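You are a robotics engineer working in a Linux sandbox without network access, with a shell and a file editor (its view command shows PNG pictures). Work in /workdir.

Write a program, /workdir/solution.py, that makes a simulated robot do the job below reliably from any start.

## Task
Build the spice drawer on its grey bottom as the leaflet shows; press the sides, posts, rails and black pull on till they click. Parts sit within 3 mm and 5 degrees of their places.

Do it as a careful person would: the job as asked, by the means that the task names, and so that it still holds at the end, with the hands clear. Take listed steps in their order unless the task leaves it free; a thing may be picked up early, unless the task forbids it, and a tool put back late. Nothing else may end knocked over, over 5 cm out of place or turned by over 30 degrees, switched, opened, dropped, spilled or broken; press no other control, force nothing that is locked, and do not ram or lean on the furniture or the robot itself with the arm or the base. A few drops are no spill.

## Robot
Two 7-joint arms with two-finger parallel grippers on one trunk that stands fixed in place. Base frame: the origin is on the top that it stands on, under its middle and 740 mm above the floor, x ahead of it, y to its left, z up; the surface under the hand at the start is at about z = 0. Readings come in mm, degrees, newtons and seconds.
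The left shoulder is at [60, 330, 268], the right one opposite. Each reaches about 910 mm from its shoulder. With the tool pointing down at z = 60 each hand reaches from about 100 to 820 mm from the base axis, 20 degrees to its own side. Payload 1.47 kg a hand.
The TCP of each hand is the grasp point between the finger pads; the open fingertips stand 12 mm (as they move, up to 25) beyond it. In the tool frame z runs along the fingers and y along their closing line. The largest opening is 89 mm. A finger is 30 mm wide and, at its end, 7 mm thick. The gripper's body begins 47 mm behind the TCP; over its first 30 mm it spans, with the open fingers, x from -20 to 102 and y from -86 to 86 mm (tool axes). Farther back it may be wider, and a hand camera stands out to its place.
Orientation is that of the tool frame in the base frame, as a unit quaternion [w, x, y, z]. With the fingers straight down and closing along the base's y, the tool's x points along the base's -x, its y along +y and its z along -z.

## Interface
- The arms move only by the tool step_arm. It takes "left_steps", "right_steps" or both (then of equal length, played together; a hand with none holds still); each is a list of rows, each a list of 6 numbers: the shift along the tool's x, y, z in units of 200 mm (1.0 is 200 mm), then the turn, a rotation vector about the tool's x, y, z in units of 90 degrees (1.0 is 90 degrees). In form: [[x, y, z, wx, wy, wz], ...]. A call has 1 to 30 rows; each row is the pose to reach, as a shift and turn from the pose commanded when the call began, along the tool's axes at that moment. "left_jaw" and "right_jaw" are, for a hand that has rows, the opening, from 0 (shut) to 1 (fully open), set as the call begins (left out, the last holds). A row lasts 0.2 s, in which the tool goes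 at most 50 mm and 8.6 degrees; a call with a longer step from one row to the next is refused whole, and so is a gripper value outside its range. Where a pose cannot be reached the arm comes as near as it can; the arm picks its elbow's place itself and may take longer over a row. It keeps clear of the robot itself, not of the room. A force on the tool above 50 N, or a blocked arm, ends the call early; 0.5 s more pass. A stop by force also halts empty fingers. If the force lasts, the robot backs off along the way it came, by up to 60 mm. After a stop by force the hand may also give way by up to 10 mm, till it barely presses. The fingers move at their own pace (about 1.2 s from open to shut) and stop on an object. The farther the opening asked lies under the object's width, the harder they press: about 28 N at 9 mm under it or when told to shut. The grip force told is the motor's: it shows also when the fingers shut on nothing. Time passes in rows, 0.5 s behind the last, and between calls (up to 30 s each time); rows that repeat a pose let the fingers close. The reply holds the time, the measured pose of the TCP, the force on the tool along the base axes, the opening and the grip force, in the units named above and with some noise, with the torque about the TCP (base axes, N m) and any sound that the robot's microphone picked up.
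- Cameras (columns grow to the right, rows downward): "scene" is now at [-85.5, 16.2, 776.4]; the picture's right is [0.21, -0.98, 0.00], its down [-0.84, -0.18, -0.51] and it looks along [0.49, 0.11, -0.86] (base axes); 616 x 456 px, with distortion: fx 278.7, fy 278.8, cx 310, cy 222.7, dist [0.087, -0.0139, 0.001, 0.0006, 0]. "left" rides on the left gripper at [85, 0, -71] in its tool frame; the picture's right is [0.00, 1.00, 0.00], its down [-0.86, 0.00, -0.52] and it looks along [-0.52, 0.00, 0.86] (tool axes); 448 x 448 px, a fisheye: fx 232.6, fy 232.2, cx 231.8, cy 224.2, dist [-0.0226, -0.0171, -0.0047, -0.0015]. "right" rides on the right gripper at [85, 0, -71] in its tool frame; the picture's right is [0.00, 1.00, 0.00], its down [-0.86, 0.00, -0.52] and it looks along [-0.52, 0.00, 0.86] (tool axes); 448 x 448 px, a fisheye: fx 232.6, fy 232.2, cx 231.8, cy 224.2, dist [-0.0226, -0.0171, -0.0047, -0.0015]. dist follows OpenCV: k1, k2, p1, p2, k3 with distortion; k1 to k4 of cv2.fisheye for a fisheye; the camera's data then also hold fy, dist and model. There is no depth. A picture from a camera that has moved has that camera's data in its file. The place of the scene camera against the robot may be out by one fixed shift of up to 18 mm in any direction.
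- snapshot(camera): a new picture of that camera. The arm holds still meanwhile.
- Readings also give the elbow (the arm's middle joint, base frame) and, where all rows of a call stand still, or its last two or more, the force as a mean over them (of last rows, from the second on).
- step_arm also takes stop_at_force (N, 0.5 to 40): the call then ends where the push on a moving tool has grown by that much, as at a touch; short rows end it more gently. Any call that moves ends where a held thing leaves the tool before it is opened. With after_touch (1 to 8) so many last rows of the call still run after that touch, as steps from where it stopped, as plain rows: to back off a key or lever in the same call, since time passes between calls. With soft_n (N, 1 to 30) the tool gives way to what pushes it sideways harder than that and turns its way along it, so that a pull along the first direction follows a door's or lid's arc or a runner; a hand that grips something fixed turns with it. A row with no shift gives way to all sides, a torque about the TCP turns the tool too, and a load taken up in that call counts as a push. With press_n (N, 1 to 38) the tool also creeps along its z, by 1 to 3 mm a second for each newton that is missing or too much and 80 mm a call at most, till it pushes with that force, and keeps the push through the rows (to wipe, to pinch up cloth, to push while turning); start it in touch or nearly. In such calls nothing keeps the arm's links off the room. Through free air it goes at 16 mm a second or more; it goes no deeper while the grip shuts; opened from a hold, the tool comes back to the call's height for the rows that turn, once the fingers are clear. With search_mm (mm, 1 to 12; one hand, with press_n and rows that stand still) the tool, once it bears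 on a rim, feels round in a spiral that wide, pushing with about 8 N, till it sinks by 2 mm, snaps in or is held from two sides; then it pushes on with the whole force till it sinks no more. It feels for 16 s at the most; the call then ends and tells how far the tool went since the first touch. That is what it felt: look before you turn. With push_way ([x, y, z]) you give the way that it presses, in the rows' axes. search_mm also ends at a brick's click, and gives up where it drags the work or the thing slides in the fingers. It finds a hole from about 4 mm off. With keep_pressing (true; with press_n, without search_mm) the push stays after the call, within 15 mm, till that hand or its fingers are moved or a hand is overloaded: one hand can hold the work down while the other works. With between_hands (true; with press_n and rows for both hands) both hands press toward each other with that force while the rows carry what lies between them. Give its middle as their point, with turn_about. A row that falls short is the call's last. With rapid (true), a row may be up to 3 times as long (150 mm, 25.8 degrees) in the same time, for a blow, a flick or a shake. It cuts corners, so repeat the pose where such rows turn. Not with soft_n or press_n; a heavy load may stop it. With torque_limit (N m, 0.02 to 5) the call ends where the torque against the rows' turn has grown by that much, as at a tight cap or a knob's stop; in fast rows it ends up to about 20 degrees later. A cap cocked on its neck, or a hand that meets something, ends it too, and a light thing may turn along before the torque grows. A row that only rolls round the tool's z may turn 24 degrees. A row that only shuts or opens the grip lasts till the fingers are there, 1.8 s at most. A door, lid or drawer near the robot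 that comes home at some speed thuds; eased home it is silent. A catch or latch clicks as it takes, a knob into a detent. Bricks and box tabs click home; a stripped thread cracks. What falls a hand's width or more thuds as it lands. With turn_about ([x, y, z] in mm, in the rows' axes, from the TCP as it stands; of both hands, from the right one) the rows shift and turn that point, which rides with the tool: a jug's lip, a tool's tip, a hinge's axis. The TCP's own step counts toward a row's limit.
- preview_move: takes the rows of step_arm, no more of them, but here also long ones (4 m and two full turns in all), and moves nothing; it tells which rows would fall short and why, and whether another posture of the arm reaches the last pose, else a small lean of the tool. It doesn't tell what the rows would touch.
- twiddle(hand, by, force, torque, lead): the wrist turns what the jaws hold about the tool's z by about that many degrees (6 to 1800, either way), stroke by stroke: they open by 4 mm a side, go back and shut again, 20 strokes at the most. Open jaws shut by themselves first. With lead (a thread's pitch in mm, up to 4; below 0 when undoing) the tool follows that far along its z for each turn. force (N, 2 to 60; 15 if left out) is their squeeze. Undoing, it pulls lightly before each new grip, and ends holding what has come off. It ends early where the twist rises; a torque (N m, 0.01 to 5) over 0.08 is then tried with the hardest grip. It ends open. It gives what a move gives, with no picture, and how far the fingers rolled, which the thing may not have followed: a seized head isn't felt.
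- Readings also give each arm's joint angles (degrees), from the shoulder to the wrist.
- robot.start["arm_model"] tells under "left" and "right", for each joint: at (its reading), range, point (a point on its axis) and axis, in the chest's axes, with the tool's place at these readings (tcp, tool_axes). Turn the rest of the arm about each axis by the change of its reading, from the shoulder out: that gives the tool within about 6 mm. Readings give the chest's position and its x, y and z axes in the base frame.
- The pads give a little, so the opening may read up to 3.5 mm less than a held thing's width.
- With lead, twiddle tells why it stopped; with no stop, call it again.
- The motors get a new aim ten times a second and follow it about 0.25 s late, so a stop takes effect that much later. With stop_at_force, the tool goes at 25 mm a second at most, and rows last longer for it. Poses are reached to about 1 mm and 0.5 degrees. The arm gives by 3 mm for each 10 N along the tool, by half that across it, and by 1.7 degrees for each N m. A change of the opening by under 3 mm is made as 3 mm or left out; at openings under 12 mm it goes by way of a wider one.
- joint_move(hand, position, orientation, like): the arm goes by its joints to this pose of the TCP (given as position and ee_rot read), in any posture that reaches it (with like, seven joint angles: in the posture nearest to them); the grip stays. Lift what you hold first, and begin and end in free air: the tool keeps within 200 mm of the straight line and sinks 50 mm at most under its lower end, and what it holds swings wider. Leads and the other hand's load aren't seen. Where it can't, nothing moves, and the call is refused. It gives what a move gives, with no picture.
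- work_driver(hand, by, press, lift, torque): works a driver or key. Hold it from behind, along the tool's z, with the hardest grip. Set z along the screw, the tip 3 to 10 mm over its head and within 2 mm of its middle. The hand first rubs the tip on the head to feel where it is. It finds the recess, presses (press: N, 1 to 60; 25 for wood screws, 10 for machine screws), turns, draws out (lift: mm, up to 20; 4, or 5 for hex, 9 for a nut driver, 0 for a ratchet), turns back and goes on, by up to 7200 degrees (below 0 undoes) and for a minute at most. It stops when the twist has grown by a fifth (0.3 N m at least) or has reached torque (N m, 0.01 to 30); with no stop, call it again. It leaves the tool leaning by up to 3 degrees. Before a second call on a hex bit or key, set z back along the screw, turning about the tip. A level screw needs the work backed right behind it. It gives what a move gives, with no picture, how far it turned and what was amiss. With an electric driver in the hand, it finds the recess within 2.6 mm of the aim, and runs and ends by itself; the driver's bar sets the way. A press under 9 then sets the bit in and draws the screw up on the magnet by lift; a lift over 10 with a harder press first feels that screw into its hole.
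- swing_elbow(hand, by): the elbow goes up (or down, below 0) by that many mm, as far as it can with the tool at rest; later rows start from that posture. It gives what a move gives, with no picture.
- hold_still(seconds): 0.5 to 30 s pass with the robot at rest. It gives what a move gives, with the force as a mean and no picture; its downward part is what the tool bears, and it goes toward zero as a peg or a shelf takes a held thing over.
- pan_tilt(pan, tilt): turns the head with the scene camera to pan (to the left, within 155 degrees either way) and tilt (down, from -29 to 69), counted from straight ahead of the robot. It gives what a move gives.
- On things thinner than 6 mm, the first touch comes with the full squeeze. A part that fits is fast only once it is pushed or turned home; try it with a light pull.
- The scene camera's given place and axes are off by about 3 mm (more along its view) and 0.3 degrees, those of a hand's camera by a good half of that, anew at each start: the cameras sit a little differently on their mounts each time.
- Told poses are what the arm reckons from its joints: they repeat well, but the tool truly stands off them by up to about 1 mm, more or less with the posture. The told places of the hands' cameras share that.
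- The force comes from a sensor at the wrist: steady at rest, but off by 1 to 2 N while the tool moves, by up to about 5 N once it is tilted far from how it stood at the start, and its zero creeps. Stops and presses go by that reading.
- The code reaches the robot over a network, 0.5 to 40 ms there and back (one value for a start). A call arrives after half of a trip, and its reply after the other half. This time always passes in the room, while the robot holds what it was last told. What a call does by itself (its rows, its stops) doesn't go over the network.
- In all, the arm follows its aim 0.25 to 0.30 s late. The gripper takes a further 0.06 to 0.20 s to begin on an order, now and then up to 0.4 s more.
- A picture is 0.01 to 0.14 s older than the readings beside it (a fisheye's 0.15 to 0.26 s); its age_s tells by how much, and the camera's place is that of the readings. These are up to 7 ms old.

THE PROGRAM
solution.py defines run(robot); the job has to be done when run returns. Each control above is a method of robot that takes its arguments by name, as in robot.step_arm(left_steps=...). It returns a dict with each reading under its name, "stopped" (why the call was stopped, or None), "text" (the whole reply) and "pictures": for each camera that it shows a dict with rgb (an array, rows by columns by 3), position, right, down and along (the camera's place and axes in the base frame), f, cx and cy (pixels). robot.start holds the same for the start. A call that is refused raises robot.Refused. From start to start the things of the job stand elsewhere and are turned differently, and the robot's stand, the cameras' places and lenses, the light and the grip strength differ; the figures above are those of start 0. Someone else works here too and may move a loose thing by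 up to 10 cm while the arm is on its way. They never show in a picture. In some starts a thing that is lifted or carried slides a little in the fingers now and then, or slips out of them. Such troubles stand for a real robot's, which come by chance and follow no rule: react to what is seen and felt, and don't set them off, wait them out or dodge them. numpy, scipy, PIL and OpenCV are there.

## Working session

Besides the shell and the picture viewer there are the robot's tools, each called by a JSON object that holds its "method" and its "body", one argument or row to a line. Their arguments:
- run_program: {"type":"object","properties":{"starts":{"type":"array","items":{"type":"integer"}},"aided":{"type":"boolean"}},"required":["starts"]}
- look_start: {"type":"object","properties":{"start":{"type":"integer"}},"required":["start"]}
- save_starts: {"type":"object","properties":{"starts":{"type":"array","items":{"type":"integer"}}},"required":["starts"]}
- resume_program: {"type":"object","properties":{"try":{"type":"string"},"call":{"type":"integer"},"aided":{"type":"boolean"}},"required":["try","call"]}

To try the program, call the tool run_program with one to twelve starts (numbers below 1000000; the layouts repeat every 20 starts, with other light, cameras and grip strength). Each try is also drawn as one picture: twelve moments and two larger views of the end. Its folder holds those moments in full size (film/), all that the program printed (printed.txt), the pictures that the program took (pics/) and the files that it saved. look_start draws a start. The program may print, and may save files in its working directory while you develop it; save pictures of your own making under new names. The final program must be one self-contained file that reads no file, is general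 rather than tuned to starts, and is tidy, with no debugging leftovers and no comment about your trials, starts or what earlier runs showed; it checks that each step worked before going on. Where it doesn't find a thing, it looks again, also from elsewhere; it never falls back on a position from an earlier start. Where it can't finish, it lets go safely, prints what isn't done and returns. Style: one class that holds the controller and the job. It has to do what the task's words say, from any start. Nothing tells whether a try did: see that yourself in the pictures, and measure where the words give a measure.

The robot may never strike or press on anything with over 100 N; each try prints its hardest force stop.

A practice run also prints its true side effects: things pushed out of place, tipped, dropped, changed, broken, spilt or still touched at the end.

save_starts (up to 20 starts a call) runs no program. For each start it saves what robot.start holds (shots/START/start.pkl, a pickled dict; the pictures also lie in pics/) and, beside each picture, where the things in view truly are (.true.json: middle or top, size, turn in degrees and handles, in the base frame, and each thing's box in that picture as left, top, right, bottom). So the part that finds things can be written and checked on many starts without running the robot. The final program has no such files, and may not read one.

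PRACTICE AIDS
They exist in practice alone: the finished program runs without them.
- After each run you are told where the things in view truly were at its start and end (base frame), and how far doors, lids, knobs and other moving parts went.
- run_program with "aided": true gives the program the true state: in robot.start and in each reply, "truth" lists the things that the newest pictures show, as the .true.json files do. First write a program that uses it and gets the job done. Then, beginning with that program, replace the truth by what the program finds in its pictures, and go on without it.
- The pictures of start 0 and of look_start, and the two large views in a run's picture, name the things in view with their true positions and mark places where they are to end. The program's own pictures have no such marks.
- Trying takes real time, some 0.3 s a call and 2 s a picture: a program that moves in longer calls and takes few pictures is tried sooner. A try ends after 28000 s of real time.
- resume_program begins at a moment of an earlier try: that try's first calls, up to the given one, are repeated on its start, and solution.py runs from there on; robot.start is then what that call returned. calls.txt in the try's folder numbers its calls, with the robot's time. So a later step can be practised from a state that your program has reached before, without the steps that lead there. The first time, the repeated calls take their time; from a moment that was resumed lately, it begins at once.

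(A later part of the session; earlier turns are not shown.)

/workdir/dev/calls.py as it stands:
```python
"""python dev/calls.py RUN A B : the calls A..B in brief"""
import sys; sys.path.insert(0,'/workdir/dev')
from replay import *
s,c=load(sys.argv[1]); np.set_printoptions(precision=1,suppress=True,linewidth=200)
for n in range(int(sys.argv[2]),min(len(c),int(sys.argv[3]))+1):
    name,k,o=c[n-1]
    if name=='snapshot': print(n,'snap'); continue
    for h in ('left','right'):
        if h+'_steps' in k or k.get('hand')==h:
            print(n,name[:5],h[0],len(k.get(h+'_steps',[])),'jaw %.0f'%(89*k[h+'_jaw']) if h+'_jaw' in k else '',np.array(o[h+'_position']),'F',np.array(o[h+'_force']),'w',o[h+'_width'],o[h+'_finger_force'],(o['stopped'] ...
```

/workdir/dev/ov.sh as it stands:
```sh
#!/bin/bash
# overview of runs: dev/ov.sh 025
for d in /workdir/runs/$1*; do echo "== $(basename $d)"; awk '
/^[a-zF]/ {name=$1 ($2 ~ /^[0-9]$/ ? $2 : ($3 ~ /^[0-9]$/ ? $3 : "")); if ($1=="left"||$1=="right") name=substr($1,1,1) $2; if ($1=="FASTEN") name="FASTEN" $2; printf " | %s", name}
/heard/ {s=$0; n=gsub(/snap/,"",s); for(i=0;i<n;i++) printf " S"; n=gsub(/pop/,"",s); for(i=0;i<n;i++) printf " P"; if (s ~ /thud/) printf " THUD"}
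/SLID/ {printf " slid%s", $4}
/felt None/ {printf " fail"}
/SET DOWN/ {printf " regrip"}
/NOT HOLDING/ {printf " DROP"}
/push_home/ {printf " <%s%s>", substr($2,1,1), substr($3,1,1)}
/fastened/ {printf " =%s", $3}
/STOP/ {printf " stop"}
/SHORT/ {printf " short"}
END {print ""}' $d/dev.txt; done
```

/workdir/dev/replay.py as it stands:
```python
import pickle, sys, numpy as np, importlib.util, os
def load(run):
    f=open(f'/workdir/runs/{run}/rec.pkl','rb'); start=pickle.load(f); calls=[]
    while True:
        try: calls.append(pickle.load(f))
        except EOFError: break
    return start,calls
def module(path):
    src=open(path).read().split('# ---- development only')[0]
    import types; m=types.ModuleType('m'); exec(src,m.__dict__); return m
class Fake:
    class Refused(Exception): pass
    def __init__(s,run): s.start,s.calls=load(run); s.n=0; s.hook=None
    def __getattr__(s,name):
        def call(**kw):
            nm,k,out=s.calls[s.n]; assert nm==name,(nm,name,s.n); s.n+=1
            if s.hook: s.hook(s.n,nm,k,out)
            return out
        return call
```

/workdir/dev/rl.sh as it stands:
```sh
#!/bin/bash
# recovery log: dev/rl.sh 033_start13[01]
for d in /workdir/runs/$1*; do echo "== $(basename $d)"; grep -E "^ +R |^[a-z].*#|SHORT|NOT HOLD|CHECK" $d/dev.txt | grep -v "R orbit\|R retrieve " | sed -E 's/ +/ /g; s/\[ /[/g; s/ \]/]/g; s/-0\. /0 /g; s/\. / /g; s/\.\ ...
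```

{"method": "run_program", "body": {
  "starts": [23,37,48,43,55,57,58,140,142,144,151,153],
  "aided": true
}}

```text
start 23: the program ran to its end; ended at 893 s after 757 calls; force stops 0; side effects: none; picture: runs/034_start23/film.png
truly, at the start (base frame, mm): drawer back middle [355.0, -232.0, 43.0], turned 0.0 degrees; oak drawer front middle [355.0, 549.0, 71.0], turned 180.0 degrees; oak divider middle [355.0, 352.0, 38.0], turned 0.0 degrees; oak divider middle [355.0, 392.0, 38.0], turned 0.0 degrees; oak divider middle [355.0, 432.0, 38.0], turned 0.0 degrees; walnut divider middle [355.0, -112.0, 38.0], turned 0.0 degrees; walnut divider middle [355.0, -152.0, 38.0], turned 0.0 degrees; walnut divider middle [355.0, -192.0, 38.0], turned 0.0 degrees; left drawer side middle [355.0, 310.0, 50.0], turned -90.0 degrees; right drawer side middle [355.0, -70.0, 50.0], turned -90.0 degrees; rail post middle [445.0, 485.0, 39.0], turned -90.0 degrees; rail post middle [490.0, 485.0, 39.0], turned -90.0 degrees; rail post middle [405.0, -285.0, 39.0], turned -90.0 degrees; rail post middle [460.0, -285.0, 39.0], turned -90.0 degrees; gallery rail middle [305.0, 483.0, 34.0], turned -90.0 degrees; gallery rail middle [305.0, -332.0, 34.0], turned -90.0 degrees
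truly, at the end (base frame, mm): drawer back middle [491.0, 120.0, 59.0], turned -90.0 degrees; oak drawer front middle [242.0, 121.0, 74.0], turned -90.0 degrees; oak divider middle [372.0, 62.0, 54.0], turned 0.0 degrees; oak divider middle [372.0, 120.0, 54.0], turned 0.0 degrees; oak divider middle [373.0, 179.0, 54.0], turned 0.0 degrees; walnut divider middle [429.0, 120.0, 54.0], turned -90.0 degrees; walnut divider middle [372.0, 120.0, 54.0], turned -90.0 degrees; walnut divider middle [316.0, 120.0, 54.0], turned -91.0 degrees; left drawer side middle [373.0, 244.0, 54.0], turned -90.0 degrees; right drawer side middle [373.0, -4.0, 54.0], turned -90.0 degrees; rail post middle [458.0, 244.0, 99.0], turned -90.0 degrees; rail post middle [288.0, -4.0, 99.0], turned -91.0 degrees; rail post middle [458.0, -4.0, 99.0], turned -87.0 degrees; gallery rail middle [373.0, 244.0, 118.0], turned -90.0 degrees; gallery rail middle [373.0, -4.0, 118.0], turned -90.0 degrees; edge pull middle [226.0, 121.0, 119.0], turned -90.0 degrees
The drawer is built.

start 37: the program ran to its end; ended at 741 s after 701 calls; force stops 0; side effects: none; picture: runs/034_start37/film.png
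truly, at the start (base frame, mm): drawer back middle [305.0, -282.0, 43.0], turned 0.0 degrees; oak drawer front middle [305.0, 499.0, 71.0], turned 180.0 degrees; oak divider middle [305.0, 302.0, 38.0], turned 0.0 degrees; oak divider middle [305.0, 342.0, 38.0], turned 0.0 degrees; oak divider middle [305.0, 382.0, 38.0], turned 0.0 degrees; walnut divider middle [305.0, -162.0, 38.0], turned 0.0 degrees; walnut divider middle [305.0, -202.0, 38.0], turned 0.0 degrees; walnut divider middle [305.0, -242.0, 38.0], turned 0.0 degrees; left drawer side middle [305.0, 260.0, 50.0], turned -90.0 degrees; right drawer side middle [305.0, -120.0, 50.0], turned -90.0 degrees; rail post middle [395.0, 435.0, 39.0], turned -90.0 degrees; rail post middle [440.0, 435.0, 39.0], turned -90.0 degrees; rail post middle [355.0, -335.0, 39.0], turned -90.0 degrees; rail post middle [410.0, -335.0, 39.0], turned -90.0 degrees; gallery rail middle [255.0, 433.0, 34.0], turned -90.0 degrees; gallery rail middle [255.0, -382.0, 34.0], turned -90.0 degrees
truly, at the end (base frame, mm): drawer back middle [442.0, 70.0, 59.0], turned -90.0 degrees; oak drawer front middle [193.0, 70.0, 74.0], turned -90.0 degrees; oak divider middle [323.0, 12.0, 54.0], turned 0.0 degrees; oak divider middle [323.0, 70.0, 54.0], turned 0.0 degrees; oak divider middle [323.0, 129.0, 54.0], turned 0.0 degrees; walnut divider middle [380.0, 70.0, 54.0], turned -90.0 degrees; walnut divider middle [323.0, 70.0, 54.0], turned -90.0 degrees; walnut divider middle [267.0, 70.0, 54.0], turned -90.0 degrees; left drawer side middle [324.0, 194.0, 54.0], turned -90.0 degrees; right drawer side middle [323.0, -54.0, 54.0], turned -90.0 degrees; rail post middle [239.0, 194.0, 99.0], turned -91.0 degrees; rail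 post middle [409.0, 194.0, 99.0], turned -90.0 degrees; rail post middle [238.0, -54.0, 99.0], turned -90.0 degrees; rail post middle [408.0, -54.0, 99.0], turned -88.0 degrees; gallery rail middle [324.0, 194.0, 118.0], turned -90.0 degrees; gallery rail middle [323.0, -54.0, 118.0], turned -90.0 degrees
The drawer is built.

start 48: the program ran to its end; ended at 1160 s after 923 calls; force stops 0; side effects: none; picture: runs/034_start48/film.png
truly, at the start (base frame, mm): drawer back middle [305.0, -182.0, 43.0], turned 0.0 degrees; oak drawer front middle [305.0, 599.0, 71.0], turned 180.0 degrees; oak divider middle [305.0, 402.0, 38.0], turned 0.0 degrees; oak divider middle [305.0, 442.0, 38.0], turned 0.0 degrees; oak divider middle [305.0, 482.0, 38.0], turned 0.0 degrees; walnut divider middle [305.0, -62.0, 38.0], turned 0.0 degrees; walnut divider middle [305.0, -102.0, 38.0], turned 0.0 degrees; walnut divider middle [305.0, -142.0, 38.0], turned 0.0 degrees; left drawer side middle [305.0, 360.0, 50.0], turned -90.0 degrees; right drawer side middle [305.0, -20.0, 50.0], turned -90.0 degrees; rail post middle [395.0, 535.0, 39.0], turned -90.0 degrees; rail post middle [440.0, 535.0, 39.0], turned -90.0 degrees; rail post middle [355.0, -235.0, 39.0], turned -90.0 degrees; rail post middle [410.0, -235.0, 39.0], turned -90.0 degrees; gallery rail middle [255.0, 533.0, 34.0], turned -90.0 degrees; gallery rail middle [255.0, -282.0, 34.0], turned -90.0 degrees
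truly, at the end (base frame, mm): drawer back middle [441.0, 170.0, 59.0], turned -90.0 degrees; oak drawer front middle [192.0, 170.0, 74.0], turned -90.0 degrees; oak divider middle [323.0, 111.0, 54.0], turned 0.0 degrees; oak divider middle [323.0, 170.0, 54.0], turned 0.0 degrees; oak divider middle [323.0, 228.0, 54.0], turned 0.0 degrees; walnut divider middle [379.0, 170.0, 54.0], turned -90.0 degrees; walnut divider middle [323.0, 170.0, 54.0], turned -90.0 degrees; walnut divider middle [267.0, 170.0, 54.0], turned -90.0 degrees; left drawer side middle [323.0, 294.0, 54.0], turned -90.0 degrees; right drawer side middle [323.0, 46.0, 54.0], turned -90.0 degrees; rail post middle [408.0, 294.0, 99.0], turned -90.0 degrees; rail post middle [238.0, 46.0, 99.0], turned -91.0 degrees; rail post middle [408.0, 46.0, 99.0], turned -89.0 degrees; gallery rail middle [323.0, 294.0, 118.0], turned -90.0 degrees; gallery rail middle [323.0, 46.0, 118.0], turned -90.0 degrees; edge pull middle [176.0, 170.0, 119.0], turned -90.0 degrees
The drawer is built.

start 43: the program ran to its end; ended at 992 s after 784 calls; force stops 0; side effects: none; picture: runs/034_start43/film.png
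truly, at the start (base frame, mm): drawer back middle [355.0, -232.0, 43.0], turned 0.0 degrees; oak drawer front middle [355.0, 549.0, 71.0], turned 180.0 degrees; oak divider middle [355.0, 352.0, 38.0], turned 0.0 degrees; oak divider middle [355.0, 392.0, 38.0], turned 0.0 degrees; oak divider middle [355.0, 432.0, 38.0], turned 0.0 degrees; walnut divider middle [355.0, -112.0, 38.0], turned 0.0 degrees; walnut divider middle [355.0, -152.0, 38.0], turned 0.0 degrees; walnut divider middle [355.0, -192.0, 38.0], turned 0.0 degrees; left drawer side middle [355.0, 310.0, 50.0], turned -90.0 degrees; right drawer side middle [355.0, -70.0, 50.0], turned -90.0 degrees; rail post middle [445.0, 485.0, 39.0], turned -90.0 degrees; rail post middle [490.0, 485.0, 39.0], turned -90.0 degrees; rail post middle [405.0, -285.0, 39.0], turned -90.0 degrees; rail post middle [460.0, -285.0, 39.0], turned -90.0 degrees; gallery rail middle [305.0, 483.0, 34.0], turned -90.0 degrees; gallery rail middle [305.0, -332.0, 34.0], turned -90.0 degrees
truly, at the end (base frame, mm): drawer back middle [491.0, 120.0, 59.0], turned -90.0 degrees; oak drawer front middle [242.0, 120.0, 74.0], turned -90.0 degrees; oak divider middle [373.0, 61.0, 54.0], turned 0.0 degrees; oak divider middle [373.0, 120.0, 54.0], turned 0.0 degrees; oak divider middle [373.0, 178.0, 54.0], turned 0.0 degrees; walnut divider middle [429.0, 120.0, 54.0], turned -90.0 degrees; walnut divider middle [372.0, 120.0, 54.0], turned -90.0 degrees; walnut divider middle [316.0, 120.0, 54.0], turned -90.0 degrees; left drawer side middle [373.0, 244.0, 54.0], turned -90.0 degrees; right drawer side middle [373.0, -4.0, 54.0], turned -90.0 degrees; rail post middle [458.0, 244.0, 99.0], turned -90.0 degrees;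 rail post middle [288.0, -4.0, 99.0], turned 110.0 degrees; rail post middle [458.0, -4.0, 99.0], turned -89.0 degrees; gallery rail middle [373.0, 244.0, 118.0], turned -90.0 degrees; gallery rail middle [373.0, -4.0, 118.0], turned -90.0 degrees; edge pull middle [226.0, 120.0, 119.0], turned -90.0 degrees
The drawer is built.

start 55: the program ran to its end; ended at 955 s after 436 calls; force stops 0; side effects: none; picture: runs/034_start55/film.png
truly, at the start (base frame, mm): drawer back middle [305.0, -182.0, 43.0], turned 0.0 degrees; oak drawer front middle [305.0, 599.0, 71.0], turned 180.0 degrees; oak divider middle [305.0, 402.0, 38.0], turned 0.0 degrees; oak divider middle [305.0, 442.0, 38.0], turned 0.0 degrees; oak divider middle [305.0, 482.0, 38.0], turned 0.0 degrees; walnut divider middle [305.0, -62.0, 38.0], turned 0.0 degrees; walnut divider middle [305.0, -102.0, 38.0], turned 0.0 degrees; walnut divider middle [305.0, -142.0, 38.0], turned 0.0 degrees; left drawer side middle [305.0, 360.0, 50.0], turned -90.0 degrees; right drawer side middle [305.0, -20.0, 50.0], turned -90.0 degrees; rail post middle [395.0, 535.0, 39.0], turned -90.0 degrees; rail post middle [440.0, 535.0, 39.0], turned -90.0 degrees; rail post middle [355.0, -235.0, 39.0], turned -90.0 degrees; rail post middle [410.0, -235.0, 39.0], turned -90.0 degrees; gallery rail middle [255.0, 533.0, 34.0], turned -90.0 degrees; gallery rail middle [255.0, -282.0, 34.0], turned -90.0 degrees
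truly, at the end (base frame, mm): drawer back middle [441.0, 169.0, 59.0], turned -90.0 degrees; oak drawer front middle [318.0, 574.0, 50.0], turned 179.0 degrees; oak divider middle [305.0, 402.0, 38.0], turned 0.0 degrees; oak divider middle [306.0, 441.0, 38.0], turned 0.0 degrees; oak divider middle [305.0, 482.0, 38.0], turned 0.0 degrees; walnut divider middle [305.0, -62.0, 38.0], turned 0.0 degrees; walnut divider middle [305.0, -102.0, 38.0], turned 0.0 degrees; walnut divider middle [305.0, -142.0, 38.0], turned 0.0 degrees; left drawer side middle [324.0, 294.0, 54.0], turned -90.0 degrees; right drawer side middle [323.0, 46.0, 54.0], turned -90.0 degrees; rail post middle [355.0, -235.0, 39.0], turned -90.0 degrees; rail post middle [410.0, -235.0, 39.0], turned -90.0 degrees; gallery rail middle [256.0, 534.0, 34.0], turned -90.0 degrees; gallery rail middle [255.0, -282.0, 34.0], turned -90.0 degrees; edge pull middle [235.0, -233.0, 32.0], turned 0.0 degrees
Stopped: the front cannot be picked up.
Not done: front, oak divider 1, oak divider 2, oak divider 3, walnut divider 1, walnut divider 2, walnut divider 3, post 1, post 2, post 3, post 4, left rail, right rail, pull

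start 57: the program ran to its end; ended at 711 s after 649 calls; force stops 0; side effects: none; picture: runs/034_start57/film.png
truly, at the start (base frame, mm): drawer back middle [305.0, -282.0, 43.0], turned 0.0 degrees; oak drawer front middle [305.0, 499.0, 71.0], turned 180.0 degrees; oak divider middle [305.0, 302.0, 38.0], turned 0.0 degrees; oak divider middle [305.0, 342.0, 38.0], turned 0.0 degrees; oak divider middle [305.0, 382.0, 38.0], turned 0.0 degrees; walnut divider middle [305.0, -162.0, 38.0], turned 0.0 degrees; walnut divider middle [305.0, -202.0, 38.0], turned 0.0 degrees; walnut divider middle [305.0, -242.0, 38.0], turned 0.0 degrees; left drawer side middle [305.0, 260.0, 50.0], turned -90.0 degrees; right drawer side middle [305.0, -120.0, 50.0], turned -90.0 degrees; rail post middle [395.0, 435.0, 39.0], turned -90.0 degrees; rail post middle [440.0, 435.0, 39.0], turned -90.0 degrees; rail post middle [355.0, -335.0, 39.0], turned -90.0 degrees; rail post middle [410.0, -335.0, 39.0], turned -90.0 degrees; gallery rail middle [255.0, 433.0, 34.0], turned -90.0 degrees; gallery rail middle [255.0, -382.0, 34.0], turned -90.0 degrees
truly, at the end (base frame, mm): drawer back middle [441.0, 70.0, 59.0], turned -90.0 degrees; oak drawer front middle [192.0, 70.0, 74.0], turned -90.0 degrees; oak divider middle [323.0, 11.0, 54.0], turned 0.0 degrees; oak divider middle [323.0, 70.0, 54.0], turned 0.0 degrees; oak divider middle [323.0, 128.0, 54.0], turned 0.0 degrees; walnut divider middle [379.0, 69.0, 54.0], turned -90.0 degrees; walnut divider middle [323.0, 69.0, 54.0], turned -90.0 degrees; walnut divider middle [266.0, 69.0, 54.0], turned -90.0 degrees; left drawer side middle [323.0, 194.0, 54.0], turned -90.0 degrees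; right drawer side middle [323.0, -54.0, 54.0], turned -90.0 degrees; rail post middle [238.0, 194.0, 99.0], turned -90.0 degrees; rail post middle [408.0, 194.0, 99.0], turned -90.0 degrees; rail post middle [238.0, -54.0, 99.0], turned -89.0 degrees; rail post middle [408.0, -54.0, 99.0], turned -89.0 degrees; gallery rail middle [323.0, 194.0, 118.0], turned -90.0 degrees; gallery rail middle [323.0, -54.0, 118.0], turned -90.0 degrees
The drawer is built.

start 58: the program ran to its end; ended at 1085 s after 944 calls; force stops 0; side effects: none; picture: runs/034_start58/film.png
truly, at the start (base frame, mm): drawer back middle [355.0, -282.0, 43.0], turned 0.0 degrees; oak drawer front middle [355.0, 499.0, 71.0], turned -180.0 degrees; oak divider middle [355.0, 302.0, 38.0], turned 0.0 degrees; oak divider middle [355.0, 342.0, 38.0], turned 0.0 degrees; oak divider middle [355.0, 382.0, 38.0], turned 0.0 degrees; walnut divider middle [355.0, -162.0, 38.0], turned 0.0 degrees; walnut divider middle [355.0, -202.0, 38.0], turned 0.0 degrees; walnut divider middle [355.0, -242.0, 38.0], turned 0.0 degrees; left drawer side middle [355.0, 260.0, 50.0], turned -90.0 degrees; right drawer side middle [355.0, -120.0, 50.0], turned -90.0 degrees; rail post middle [445.0, 435.0, 39.0], turned -90.0 degrees; rail post middle [490.0, 435.0, 39.0], turned -90.0 degrees; rail post middle [405.0, -335.0, 39.0], turned -90.0 degrees; rail post middle [460.0, -335.0, 39.0], turned -90.0 degrees; gallery rail middle [305.0, 433.0, 34.0], turned -90.0 degrees; gallery rail middle [305.0, -382.0, 34.0], turned -90.0 degrees
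truly, at the end (base frame, mm): drawer back middle [491.0, 69.0, 59.0], turned -90.0 degrees; oak drawer front middle [242.0, 70.0, 74.0], turned -90.0 degrees; oak divider middle [373.0, 11.0, 54.0], turned 0.0 degrees; oak divider middle [373.0, 70.0, 54.0], turned 0.0 degrees; oak divider middle [373.0, 128.0, 54.0], turned 0.0 degrees; walnut divider middle [430.0, 69.0, 54.0], turned -90.0 degrees; walnut divider middle [373.0, 69.0, 54.0], turned -90.0 degrees; walnut divider middle [317.0, 70.0, 54.0], turned -90.0 degrees; left drawer side middle [374.0, 194.0, 54.0], turned -90.0 degrees; right drawer side middle [373.0, -54.0, 54.0], turned -90.0 degrees; rail post middle [289.0, 194.0, 99.0], turned -91.0 degrees; rail post middle [459.0, 194.0, 99.0], turned -90.0 degrees; rail post middle [288.0, -54.0, 99.0], turned -90.0 degrees; rail post middle [458.0, -54.0, 99.0], turned -66.0 degrees; gallery rail middle [374.0, 194.0, 118.0], turned -90.0 degrees; gallery rail middle [373.0, -54.0, 118.0], turned -90.0 degrees
The drawer is built.

start 140: the program ran to its end; ended at 773 s after 734 calls; force stops 0; side effects: none; picture: runs/034_start140/film.png
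truly, at the start (base frame, mm): drawer back middle [355.0, -232.0, 43.0], turned 0.0 degrees; oak drawer front middle [355.0, 549.0, 71.0], turned 180.0 degrees; oak divider middle [355.0, 352.0, 38.0], turned 0.0 degrees; oak divider middle [355.0, 392.0, 38.0], turned 0.0 degrees; oak divider middle [355.0, 432.0, 38.0], turned 0.0 degrees; walnut divider middle [355.0, -112.0, 38.0], turned 0.0 degrees; walnut divider middle [355.0, -152.0, 38.0], turned 0.0 degrees; walnut divider middle [355.0, -192.0, 38.0], turned 0.0 degrees; left drawer side middle [355.0, 310.0, 50.0], turned -90.0 degrees; right drawer side middle [355.0, -70.0, 50.0], turned -90.0 degrees; rail post middle [445.0, 485.0, 39.0], turned -90.0 degrees; rail post middle [490.0, 485.0, 39.0], turned -90.0 degrees; rail post middle [405.0, -285.0, 39.0], turned -90.0 degrees; rail post middle [460.0, -285.0, 39.0], turned -90.0 degrees; gallery rail middle [305.0, 483.0, 34.0], turned -90.0 degrees; gallery rail middle [305.0, -332.0, 34.0], turned -90.0 degrees
truly, at the end (base frame, mm): drawer back middle [492.0, 120.0, 59.0], turned -90.0 degrees; oak drawer front middle [243.0, 120.0, 74.0], turned -90.0 degrees; oak divider middle [373.0, 61.0, 54.0], turned 0.0 degrees; oak divider middle [373.0, 120.0, 54.0], turned 0.0 degrees; oak divider middle [373.0, 178.0, 54.0], turned 0.0 degrees; walnut divider middle [429.0, 120.0, 54.0], turned -90.0 degrees; walnut divider middle [374.0, 120.0, 54.0], turned -90.0 degrees; walnut divider middle [317.0, 120.0, 54.0], turned -90.0 degrees; left drawer side middle [374.0, 244.0, 54.0], turned -90.0 degrees; right drawer side middle [373.0, -4.0, 54.0], turned -90.0 degrees; rail post middle [459.0, 244.0, 99.0], turned -89.0 degrees;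 rail post middle [288.0, -4.0, 99.0], turned -89.0 degrees; rail post middle [458.0, -4.0, 99.0], turned -90.0 degrees; gallery rail middle [374.0, 244.0, 118.0], turned -90.0 degrees; gallery rail middle [373.0, -4.0, 118.0], turned -90.0 degrees; edge pull middle [226.0, 120.0, 119.0], turned -90.0 degrees
The drawer is built.

start 142: the program ran to its end; ended at 846 s after 739 calls; force stops 0; side effects: none; picture: runs/034_start142/film.png
truly, at the start (base frame, mm): drawer back middle [305.0, -182.0, 43.0], turned 0.0 degrees; oak drawer front middle [305.0, 599.0, 71.0], turned 180.0 degrees; oak divider middle [305.0, 402.0, 38.0], turned 0.0 degrees; oak divider middle [305.0, 442.0, 38.0], turned 0.0 degrees; oak divider middle [305.0, 482.0, 38.0], turned 0.0 degrees; walnut divider middle [305.0, -62.0, 38.0], turned 0.0 degrees; walnut divider middle [305.0, -102.0, 38.0], turned 0.0 degrees; walnut divider middle [305.0, -142.0, 38.0], turned 0.0 degrees; left drawer side middle [305.0, 360.0, 50.0], turned -90.0 degrees; right drawer side middle [305.0, -20.0, 50.0], turned -90.0 degrees; rail post middle [395.0, 535.0, 39.0], turned -90.0 degrees; rail post middle [440.0, 535.0, 39.0], turned -90.0 degrees; rail post middle [355.0, -235.0, 39.0], turned -90.0 degrees; rail post middle [410.0, -235.0, 39.0], turned -90.0 degrees; gallery rail middle [255.0, 533.0, 34.0], turned -90.0 degrees; gallery rail middle [255.0, -282.0, 34.0], turned -90.0 degrees
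truly, at the end (base frame, mm): drawer back middle [441.0, 170.0, 59.0], turned -90.0 degrees; oak drawer front middle [192.0, 171.0, 74.0], turned -90.0 degrees; oak divider middle [323.0, 112.0, 54.0], turned 0.0 degrees; oak divider middle [323.0, 171.0, 54.0], turned 0.0 degrees; oak divider middle [323.0, 229.0, 54.0], turned 0.0 degrees; walnut divider middle [379.0, 171.0, 54.0], turned -90.0 degrees; walnut divider middle [322.0, 171.0, 54.0], turned -90.0 degrees; walnut divider middle [266.0, 171.0, 54.0], turned -90.0 degrees; left drawer side middle [323.0, 294.0, 54.0], turned -90.0 degrees; right drawer side middle [323.0, 46.0, 54.0], turned -90.0 degrees; rail post middle [408.0, 294.0, 99.0], turned -89.0 degrees; rail post middle [238.0, 46.0, 99.0], turned -90.0 degrees; rail post middle [408.0, 46.0, 99.0], turned -91.0 degrees; gallery rail middle [323.0, 294.0, 118.0], turned -90.0 degrees; gallery rail middle [323.0, 46.0, 118.0], turned -90.0 degrees; edge pull middle [176.0, 171.0, 119.0], turned -90.0 degrees
The drawer is built.

start 144: the program ran to its end; ended at 769 s after 716 calls; force stops 0; side effects: none; picture: runs/034_start144/film.png
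truly, at the start (base frame, mm): drawer back middle [355.0, -332.0, 43.0], turned 0.0 degrees; oak drawer front middle [355.0, 449.0, 71.0], turned 180.0 degrees; oak divider middle [355.0, 252.0, 38.0], turned 0.0 degrees; oak divider middle [355.0, 292.0, 38.0], turned 0.0 degrees; oak divider middle [355.0, 332.0, 38.0], turned 0.0 degrees; walnut divider middle [355.0, -212.0, 38.0], turned 0.0 degrees; walnut divider middle [355.0, -252.0, 38.0], turned 0.0 degrees; walnut divider middle [355.0, -292.0, 38.0], turned 0.0 degrees; left drawer side middle [355.0, 210.0, 50.0], turned -90.0 degrees; right drawer side middle [355.0, -170.0, 50.0], turned -90.0 degrees; rail post middle [445.0, 385.0, 39.0], turned -90.0 degrees; rail post middle [490.0, 385.0, 39.0], turned -90.0 degrees; rail post middle [405.0, -385.0, 39.0], turned -90.0 degrees; rail post middle [460.0, -385.0, 39.0], turned -90.0 degrees; gallery rail middle [305.0, 383.0, 34.0], turned -90.0 degrees; gallery rail middle [305.0, -432.0, 34.0], turned -90.0 degrees
truly, at the end (base frame, mm): drawer back middle [491.0, 19.0, 59.0], turned -90.0 degrees; oak drawer front middle [242.0, 20.0, 74.0], turned -90.0 degrees; oak divider middle [373.0, -38.0, 54.0], turned 0.0 degrees; oak divider middle [373.0, 20.0, 54.0], turned 0.0 degrees; oak divider middle [373.0, 79.0, 54.0], turned 0.0 degrees; walnut divider middle [429.0, 20.0, 54.0], turned -90.0 degrees; walnut divider middle [373.0, 20.0, 54.0], turned -90.0 degrees; walnut divider middle [317.0, 20.0, 54.0], turned -90.0 degrees; left drawer side middle [373.0, 144.0, 54.0], turned -90.0 degrees; right drawer side middle [373.0, -104.0, 54.0], turned -90.0 degrees; rail post middle [288.0, 144.0, 99.0], turned -74.0 degrees; rail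 post middle [458.0, 144.0, 99.0], turned -90.0 degrees; rail post middle [288.0, -104.0, 99.0], turned -90.0 degrees; rail post middle [458.0, -104.0, 99.0], turned -90.0 degrees; gallery rail middle [373.0, 144.0, 118.0], turned -90.0 degrees; gallery rail middle [373.0, -104.0, 118.0], turned -90.0 degrees
The drawer is built.

start 151: the program ran to its end; ended at 705 s after 645 calls; force stops 0; side effects: none; picture: runs/034_start151/film.png
truly, at the start (base frame, mm): drawer back middle [355.0, -282.0, 43.0], turned 0.0 degrees; oak drawer front middle [355.0, 499.0, 71.0], turned 180.0 degrees; oak divider middle [355.0, 302.0, 38.0], turned 0.0 degrees; oak divider middle [355.0, 342.0, 38.0], turned 0.0 degrees; oak divider middle [355.0, 382.0, 38.0], turned 0.0 degrees; walnut divider middle [355.0, -162.0, 38.0], turned 0.0 degrees; walnut divider middle [355.0, -202.0, 38.0], turned 0.0 degrees; walnut divider middle [355.0, -242.0, 38.0], turned 0.0 degrees; left drawer side middle [355.0, 260.0, 50.0], turned -90.0 degrees; right drawer side middle [355.0, -120.0, 50.0], turned -90.0 degrees; rail post middle [445.0, 435.0, 39.0], turned -90.0 degrees; rail post middle [490.0, 435.0, 39.0], turned -90.0 degrees; rail post middle [405.0, -335.0, 39.0], turned -90.0 degrees; rail post middle [460.0, -335.0, 39.0], turned -90.0 degrees; gallery rail middle [305.0, 433.0, 34.0], turned -90.0 degrees; gallery rail middle [305.0, -382.0, 34.0], turned -90.0 degrees
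truly, at the end (base frame, mm): drawer back middle [491.0, 70.0, 59.0], turned -90.0 degrees; oak drawer front middle [242.0, 70.0, 74.0], turned -90.0 degrees; oak divider middle [372.0, 12.0, 54.0], turned 0.0 degrees; oak divider middle [372.0, 70.0, 54.0], turned 0.0 degrees; oak divider middle [372.0, 128.0, 54.0], turned 0.0 degrees; walnut divider middle [429.0, 70.0, 54.0], turned -90.0 degrees; walnut divider middle [372.0, 70.0, 54.0], turned -90.0 degrees; walnut divider middle [316.0, 70.0, 54.0], turned -90.0 degrees; left drawer side middle [373.0, 194.0, 54.0], turned -90.0 degrees; right drawer side middle [373.0, -54.0, 54.0], turned -90.0 degrees; rail post middle [288.0, 194.0, 99.0], turned -91.0 degrees; rail post middle [458.0, 194.0, 99.0], turned -90.0 degrees; rail post middle [288.0, -54.0, 99.0], turned -91.0 degrees; rail post middle [458.0, -54.0, 99.0], turned -90.0 degrees; gallery rail middle [373.0, 194.0, 118.0], turned -90.0 degrees; gallery rail middle [373.0, -54.0, 118.0], turned -90.0 degrees
The drawer is built.

start 153: the program ran to its end; ended at 711 s after 670 calls; force stops 0; side effects: none; picture: runs/034_start153/film.png
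truly, at the start (base frame, mm): drawer back middle [305.0, -332.0, 43.0], turned 0.0 degrees; oak drawer front middle [305.0, 449.0, 71.0], turned -180.0 degrees; oak divider middle [305.0, 252.0, 38.0], turned 0.0 degrees; oak divider middle [305.0, 292.0, 38.0], turned 0.0 degrees; oak divider middle [305.0, 332.0, 38.0], turned 0.0 degrees; walnut divider middle [305.0, -212.0, 38.0], turned 0.0 degrees; walnut divider middle [305.0, -252.0, 38.0], turned 0.0 degrees; walnut divider middle [305.0, -292.0, 38.0], turned 0.0 degrees; left drawer side middle [305.0, 210.0, 50.0], turned -90.0 degrees; right drawer side middle [305.0, -170.0, 50.0], turned -90.0 degrees; rail post middle [395.0, 385.0, 39.0], turned -90.0 degrees; rail post middle [440.0, 385.0, 39.0], turned -90.0 degrees; rail post middle [355.0, -385.0, 39.0], turned -90.0 degrees; rail post middle [410.0, -385.0, 39.0], turned -90.0 degrees; gallery rail middle [255.0, 383.0, 34.0], turned -90.0 degrees; gallery rail middle [255.0, -432.0, 34.0], turned -90.0 degrees
truly, at the end (base frame, mm): drawer back middle [441.0, 20.0, 59.0], turned -90.0 degrees; oak drawer front middle [192.0, 19.0, 74.0], turned -90.0 degrees; oak divider middle [323.0, -39.0, 54.0], turned 0.0 degrees; oak divider middle [323.0, 20.0, 54.0], turned 0.0 degrees; oak divider middle [323.0, 78.0, 54.0], turned 0.0 degrees; walnut divider middle [380.0, 20.0, 54.0], turned -90.0 degrees; walnut divider middle [323.0, 20.0, 54.0], turned -90.0 degrees; walnut divider middle [266.0, 20.0, 54.0], turned -90.0 degrees; left drawer side middle [323.0, 144.0, 54.0], turned -90.0 degrees; right drawer side middle [323.0, -104.0, 54.0], turned -90.0 degrees; rail post middle [238.0, 144.0, 99.0], turned -90.0 degrees; rail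 post middle [408.0, 144.0, 99.0], turned -89.0 degrees; rail post middle [238.0, -104.0, 99.0], turned -90.0 degrees; rail post middle [408.0, -104.0, 99.0], turned -91.0 degrees; gallery rail middle [323.0, 144.0, 118.0], turned -90.0 degrees; gallery rail middle [323.0, -104.0, 118.0], turned -90.0 degrees
The drawer is built.
```

```bash
cd /workdir; dev/ov.sh 034; for s in 23 48 43 58 55; do dev/rl.sh 034_start$s | grep -v '^[a-z].*#'; done
```

```text
== 034_start140
 | lside S P S | rside S | FASTEN2 =2 | back P | front P S P | oak1 | oak2 | oak3 | walnut1 fail | walnut2 | walnut3 | post1 S | post2 S S P | post3 S | post4 S | FASTEN4 <ls> S P S <rs> S =6 | lrail <lr> S | rrail <rr> S | pull P <p(> <p(> S | FASTEN8 <ls> S =9
== 034_start142
 | lside stop DROP DROP DROP | FASTEN0 =0 S P S | rside S | FASTEN2 =2 | back P S P P | front | oak1 | oak2 | oak3 slid5.4 | walnut1 | walnut2 | walnut3 | post1 S | post2 S | post3 S | post4 S | FASTEN4 <ls> S <rs> P S <p1> <p2> <p3> <p4> <ls> S =6 | lrail <lr> S | rrail <rr> S | pull P <p(> S | FASTEN8 <ls> S =9
== 034_start144
 | lside S | rside slid18.7 <rs> S | FASTEN2 =2 | back P | front P S | oak1 | oak2 | oak3 | walnut1 | walnut2 P | walnut3 | post1 S | post2 S P S | post3 S | post4 S | FASTEN4 <ls> S P S <rs> S =6 | lrail S | rrail <rr> S | pull P <p(> S P | FASTEN7 <ls> S P S <rs> S =9
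== 034_start151
 | lside S | rside S | FASTEN2 =2 | back P S | front P S P S | oak1 | oak2 | oak3 | walnut1 | walnut2 | walnut3 | post1 S | post2 S | post3 S | post4 S | FASTEN6 =6 | lrail <lr> S | rrail <rr> S | pull <p(> <p(> S | FASTEN9 =9
== 034_start153
 | lside S | rside S P S | FASTEN2 =2 | back P S | front P | oak1 | oak2 fail | oak3 | walnut1 | walnut2 | walnut3 | post1 S | post2 S | post3 S | post4 P S S P S | FASTEN5 <ls> <rs> S P S =6 | lrail S | rrail <rr> S | pull <p(> S | FASTEN9 =9
== 034_start23
 | lside S | rside S P S | FASTEN2 =2 | back P S | front P S slid5.2 | oak1 | oak2 | oak3 | walnut1 | walnut2 THUD stop DROP DROP DROP regrip stop | FASTEN2 =2 | walnut3 slid14.9 P | post1 S | post2 P S P S S P | post3 S P S | post4 S S | FASTEN5 <ls> <rs> S =6 | lrail <lr> S | rrail S | pull slid4.1 P P <p(> S | FASTEN7 <ls> S <rs> S =9
== 034_start37
 | lside S | rside S | FASTEN2 =2 | back P S slid5.0 P S | front P S slid5.6 P | oak1 | oak2 | oak3 | walnut1 | walnut2 | walnut3 | post1 S | post2 S | post3 S | post4 S P S | FASTEN5 <ls> S P S =6 | lrail <lr> S | rrail S | pull <p(> <p(> S | FASTEN9 =9
== 034_start43
 | lside S | rside slid7.5 S | FASTEN2 =2 | back P S | front P S slid5.8 P S P | oak1 slid4.2 | oak2 slid6.5 | oak3 | walnut1 | walnut2 | walnut3 | post1 THUD stop DROP DROP DROP regrip stop | FASTEN1 <ls> S P S =2 P S | post2 S | post3 P S | post4 S S P | FASTEN4 <ls> S <rs> S =6 | lrail <lr> S | rrail S | pull P P <p(> S | FASTEN7 <ls> S <rs> S =9
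== 034_start48
 | lside S | rside <rs> S | FASTEN2 =2 | back P S | front P S fail fail regrip slid5.2 stop | FASTEN2 =2 P | oak1 | oak2 | oak3 | walnut1 | walnut2 | walnut3 slid14.9 | post1 S | post2 S | post3 P S S | post4 S | FASTEN5 <ls> <rs> S =6 | lrail <lr> S | rrail stop DROP DROP DROP stop stop regrip stop | FASTEN7 =7 S | pull P <p(> S | FASTEN8 <ls> S =9
== 034_start55
 | lside <ls> S | rside S | FASTEN2 =2 | back P S | front fail fail regrip stop DROP DROP | FASTEN2 =2 stop stop stop stop stop stop
== 034_start57
 | lside S P S | rside S | FASTEN2 =2 | back P S P | front P S | oak1 | oak2 | oak3 | walnut1 | walnut2 | walnut3 | post1 S | post2 S | post3 S | post4 S | FASTEN5 <ls> <rs> S =6 | lrail <lr> S | rrail <rr> S | pull <p(> S P | FASTEN8 <ls> <rs> S =9
== 034_start58
 | lside S | rside S | FASTEN2 =2 | back P P S S P | front P S | oak1 slid6.4 | oak2 slid4.9 | oak3 | walnut1 | walnut2 slid9.5 P | walnut3 slid6.1 | post1 S | post2 S | post3 S | post4 S P S | FASTEN4 <ls> S <rs> S P S P S =6 | lrail <lr> S | rrail fail fail regrip stop | FASTEN7 =7 regrip stop | FASTEN7 =7 <rr> S | pull <p(> S | FASTEN9 =9
== 034_start23
 NOT HOLDING in travel 0.0
 NOT HOLDING in present 0.0
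 NOT HOLDING in fit_part 0.0
 found [-22 -225 19 -1 0 -14] share 0.50 err [-1.1 0.9 0.3] tilt 0
 found [-22 -225 19 -1 0 -14] share 0.50 err [-1 0.7 0.2] tilt 0
 found [-22 -225 19 -1 0 -14] share 0.50 err [-0.9 0.6 0] tilt 0
 grasp #315 cost 0.8 w 6 open 25 depth 21 lean 0 tilt 1
 snatch True 6.0 short -0.0
 hang True #327 6.0
 in hand [1.2 2.7 -0.5 -9.7 -0.5 -0.3] share 0.52
 take_over True #344 6.0 
 retrieved False 150 s
== 034_start48
 NOT HOLDING in travel 0.0
 NOT HOLDING in present 0.0
 NOT HOLDING in fit_part 0.0
 found [-70 -427 -9 -90 0 -1] share 0.65 err [-0.4 0.3 -0.3] tilt 180
 found [-70 -427 -9 -89 -1 -1] share 0.57 err [-0.8 0.4 -0.2] tilt 180
 found [-69 -427 -9 -89 0 -1] share 0.57 err [0 0.4 0.2] tilt 180
 drag #733 [2 -14 0] cost 28.8 tilt 36
 found [-69 -428 -10 -98 -1 -0] share 0.51 err [-0.5 -0.4 -0.8] tilt 180
 found [-68 -427 -9 -178 0 -0] share 0.49 err [0.2 0.3 -0.4] tilt 180
 found [-68 -427 -10 -180 0 -0] share 0.49 err [0.4 0.4 -0.7] tilt 180
 drag #759 [14 -9 0] cost 12.6 tilt 26
 found [-54 -435 -10 80 0 -1] share 0.64 err [0.1 -0.9 -0.8] tilt 180
 found [-54 -435 -10 179 0 -1] share 0.53 err [0.4 -0.3 -0.8] tilt 180
 found [-54 -434 -10 -180 0 -1] share 0.53 err [0.1 -0.2 -0.8] tilt 180
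 grasp #785 cost 12.7 w 12 open 23 depth 5 lean 0 tilt 3
 snatch True 12.0 short -0.7
 hang True #797 12.0
 in hand [0 0.5 -0.4 -8.3 0 -0.3] share 0.57
 take_over True #814 12.0 
 retrieved False 298 s
== 034_start43
 NOT HOLDING in travel 0.0
 NOT HOLDING in present 0.0
 NOT HOLDING in fit_part 0.0
 found [102 -89 44 -151 -12 91] share 0.43 err [148.2 163.3 55.1] tilt 90
 found [108 -82 30 -110 26 -90] share 0.37 err [154.2 170.5 40.5] tilt 90
 found [108 -80 31 93 -28 92] share 0.33 err [153.9 172.9 42.1] tilt 90
 found [-46 -253 -10 161 -9 83] share 0.36 err [-0.3 -1.1 1.2] tilt 90
 found [-47 -253 -10 88 -8 87] share 0.36 err [-0.5 -1.1 1.4] tilt 90
 found [-46 -253 -10 56 6 -93] share 0.42 err [-0.4 -1.1 0.9] tilt 90
 found [-47 -254 -9 -11 14 -92] share 0.36 err [-0.7 -1.6 2.1] tilt 90
 found [-47 -252 -12 90 10 90] share 0.38 err [-0.7 0.7 -0.7] tilt 90
 found [-47 -254 -11 -16 -3 -90] share 0.42 err [-0.9 -1.3 -0] tilt 90
 grasp #476 cost 9.4 w 10 open 31 depth 9 lean 3 tilt 7
 snatch True 9.9 short 1.0
 hang True #488 9.9
 retrieved False 228 s
== 034_start58
 found [-65 -474 -9 -105 1 1] share 0.56 err [-1.1 -2.4 1] tilt 90
 found [-66 -471 -7 104 0 1] share 0.52 err [-1.8 0.7 2.5] tilt 90
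 found [-66 -471 -8 104 0 1] share 0.52 err [-1.9 0.7 2.3] tilt 90
 grasp #792 cost 3.0 w 13 open 32 depth 11 lean 0 tilt 14
 snatch True 12.7 short -0.1
 hang True #804 12.0
 in hand [1.4 -2.4 0.2 -4.2 0.1 0.1] share 0.55
 take_over True #821 12.0 
 retrieved False 173 s
== 034_start55
 NOT HOLDING in travel 0.0
 NOT HOLDING in peck 0.0
 found [-11 396 29 80 3 7] share 0.50 err [1.1 2.7 6.6] tilt 77
 found [-11 396 29 80 2 7] share 0.51 err [1.1 2.8 6.7] tilt 77
 found [-11 396 29 80 2 7] share 0.52 err [0.8 2.7 6.7] tilt 77
 grasp #250 cost 23.0 w 18 open 37 depth 6 lean 0 tilt 47
 snatch False 37.5 short -0.0
 found [-11 397 28 77 3 8] share 0.52 err [1.1 5.2 6.1] tilt 77
 found [-11 396 29 79 3 7] share 0.48 err [1.6 3.9 6.7] tilt 77
 found [-11 396 29 79 3 7] share 0.48 err [1.5 4 6.6] tilt 77
 drag #276 [11 9 0] cost 17.5 tilt 1
 found [-9 397 28 78 3 7] share 0.52 err [1.8 3.1 5.9] tilt 77
 found [-10 397 28 79 2 7] share 0.52 err [1.7 3.1 6.1] tilt 77
 found [-10 397 28 79 2 7] share 0.52 err [1.6 3.1 6] tilt 77
 drag #302 [-2 20 -0] cost 18.7 tilt 1
 found [-9 409 25 78 1 -0] share 0.54 err [1.7 3.1 6.3] tilt 76
 found [-9 409 25 80 1 0] share 0.51 err [1.3 3 5.9] tilt 76
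 found [-9 409 25 80 1 0] share 0.51 err [1.2 3 5.6] tilt 76
 grasp #328 cost 22.5 w 18 open 32 depth 11 lean 0 tilt 48
 snatch False 32.1 short 11.4
 found [-7 411 25 76 2 1] share 0.50 err [2.8 5.1 5.7] tilt 77
 found [-8 411 25 77 2 1] share 0.48 err [2.4 4.9 5.8] tilt 77
 found [-8 411 25 76 2 1] share 0.48 err [2.6 5 6] tilt 77
 grasp #352 cost 19.4 w 18 open 37 depth 12 lean 0 tilt 44
 snatch False 37.2 short 1.5
 found [-7 411 25 77 1 1] share 0.52 err [2.2 4.5 5.9] tilt 77
 found [-6 411 25 77 2 0] share 0.48 err [2.8 4.5 5.8] tilt 77
 found [-7 411 25 77 2 1] share 0.48 err [2.2 4.4 5.7] tilt 77
 grasp #378 cost 21.4 w 18 open 42 depth 11 lean 0 tilt 43
 snatch False 42.3 short 0.2
 found [-6 411 25 77 2 0] share 0.51 err [2.5 4.7 5.7] tilt 77
 found [-6 411 25 77 2 0] share 0.49 err [2.3 4.3 6] tilt 77
 found [-6 411 25 77 2 0] share 0.50 err [2.3 4.2 6.1] tilt 77
 grasp #404 cost 21.2 w 18 open 44 depth 13 lean 7 tilt 44
 snatch False 43.5 short 0.9
 found [-5 411 25 77 1 0] share 0.51 err [3.6 4.9 5.9] tilt 77
 found [-5 411 25 77 2 1] share 0.49 err [3 4.4 6] tilt 77
 found [-5 411 25 77 2 0] share 0.49 err [3.2 4.4 6.1] tilt 77
 drag #430 [1 -5 -0] cost 15.5 tilt 1
```

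```bash
cd /workdir; python dev/calls.py 034_start55 250 258 | cut -c1-220;  python dev/calls.py 034_start55 352 360 | cut -c1-220; python dev/calls.py 034_start55 378 386 | cut -c1-220; cat dev/pics.py; ls runs/034_start55/pics | tail -60 | tr '\n' ' '
```

```text
250 step_ l 5  [313.4 566.8 213. ] F [-0.2 -0.2 -0.2] w 0.0 22.7  
251 step_ l 11 jaw 37 [325.5 477.9 111.4] F [-0.6 -0.3  0.1] w 36.9 0.1  
252 step_ l 9  [321.2 510.2  80.5] F [-0.7 -0.6  0.4] w 36.9 0.0  
253 step_ l 1 jaw 0 [321.1 512.   83.8] F [-2.   2.7  7.2] w 24.0 27.6  
254 step_ l 1 jaw 37 [321.2 512.2  84.5] F [-0.6 -0.3  0.2] w 37.5 0.1  
255 step_ l 1  [325.6 477.3 111.3] F [-0.6 -0.3  0.4] w 37.5 0.0  
256 step_ l 2  [325.9 477.1 199.4] F [-0.8 -0.8  0. ] w 37.5 0.1  
257 step_ l 10 jaw 0 [326.  477.2 199.7] F [-0.2 -0.3  0.5] w 0.0 22.6  
258 step_ l 7  [325.9 476.9 200.2] F [-0.4 -0.6  0.4] w 0.0 22.6  
352 step_ l 5  [316.4 581.9 208.3] F [ 0.  -0.1  0.2] w 0.0 22.6  
353 step_ l 11 jaw 37 [344.3 498.4 107.7] F [-0.4 -0.2  0. ] w 36.9 0.0  
354 step_ l 10  [341.7 529.8  77. ] F [-0.4  0.2  0.5] w 37.2 0.1 stopped in row 10 (left hand): the force on the tool changed 
355 step_ l 1 jaw 0 [343.1 529.7  80.2] F [-1.9  1.1  6.3] w 27.9 28.6  
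356 step_ l 1 jaw 37 [343.  530.   81.5] F [-0.6 -0.3 -0.3] w 37.2 0.0  
357 step_ l 1  [343.6 497.8 108.6] F [-0.1  0.1  0. ] w 37.2 0.0  
358 step_ l 2  [343.  496.9 199.7] F [-0.2  0.4 -0.4] w 37.2 0.1  
359 step_ l 10 jaw 0 [344.4 496.4 199.7] F [-0.1  0.  -0.1] w 0.0 21.9  
360 step_ l 7  [343.3 496.6 199.6] F [-0.1 -0.2  0.2] w 0.0 22.2  
378 step_ l 5  [316.8 581.3 208.2] F [-0.3 -0.2  0.1] w 0.0 22.0  
379 step_ l 11 jaw 42 [366.6 498.2 106.7] F [-0.4 -0.4 -0.1] w 42.0 0.1  
380 step_ l 10  [365.1 530.1  75.1] F [-0.4 -0.4  0.2] w 42.0 0.1  
381 step_ l 1 jaw 0 [365.9 531.9  78.4] F [-3.   1.9  8.2] w 30.3 28.1  
382 step_ l 1 jaw 42 [365.5 532.5  81.6] F [-0.5 -0.2  0.2] w 42.3 0.1  
383 step_ l 1  [365.7 498.9 107.4] F [-0.6 -0.1  0. ] w 42.3 0.1  
384 step_ l 2  [366.5 498.7 200.6] F [-0.5 -0.5  0.4] w 42.3 0.1  
385 step_ l 10 jaw 0 [365.8 498.9 201. ] F [-0.1 -0.5  0.1] w 0.0 21.1  
386 step_ l 7  [365.6 499.1 200.3] F [-0.3 -0.5  0.4] w 0.0 21.6  
"""python dev/pics.py RUN COLS SCALE n... : sheet of the snapshots at these calls -> v/a.png"""
import sys; sys.path.insert(0,'/workdir/dev')
import cam, cv2
from replay import *
s,c=load(sys.argv[1]); ims=[]
for n in map(int,sys.argv[4:]):
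    p=list(c[n-1][2]['pictures'].values())[0]; im=np.ascontiguousarray(np.asarray(p['rgb'])[...,::-1])
    im=(255*(im/255.)**0.75).astype(np.uint8)
    im=cv2.resize(im,None,fx=float(sys.argv[3]),fy=float(sys.argv[3]),interpolation=cv2.INTER_CUBIC); cv2.putText(im,str(n),(5,20),0,.7,(0,255,255),2); ims.append(im)
cam.sheet(ims,int(sys.argv[2]),'a')
381_left.json 381_left.png 383_left.json 383_left.png 388_left.json 388_left.png 390_left.json 390_left.png 392_left.json 392_left.png 394_left.json 394_left.png 405_left.json 405_left.png 407_left.json 407_left.png 409_left.json 409_left.png 411_left.json 411_left.png 416_left.json 416_left.png 418_left.json 418_left.png 420_left.json 420_left.png 422_left.json 422_left.png 433_left.json 433_left.png 435_left.json 435_left.png 437_left.json 437_left.png 439_left.json 439_left.png 444_left.json 444_left.png 446_left.json 446_left.png 448_left.json 448_left.png 450_left.json 450_left.png 461_left.json 461_left.png 463_left.json 463_left.png 465_left.json 465_left.png 467_left.json 467_left.png 472_left.json 472_left.png 474_left.json 474_left.png 476_left.json 476_left.png 478_left.json 478_left.png 
```

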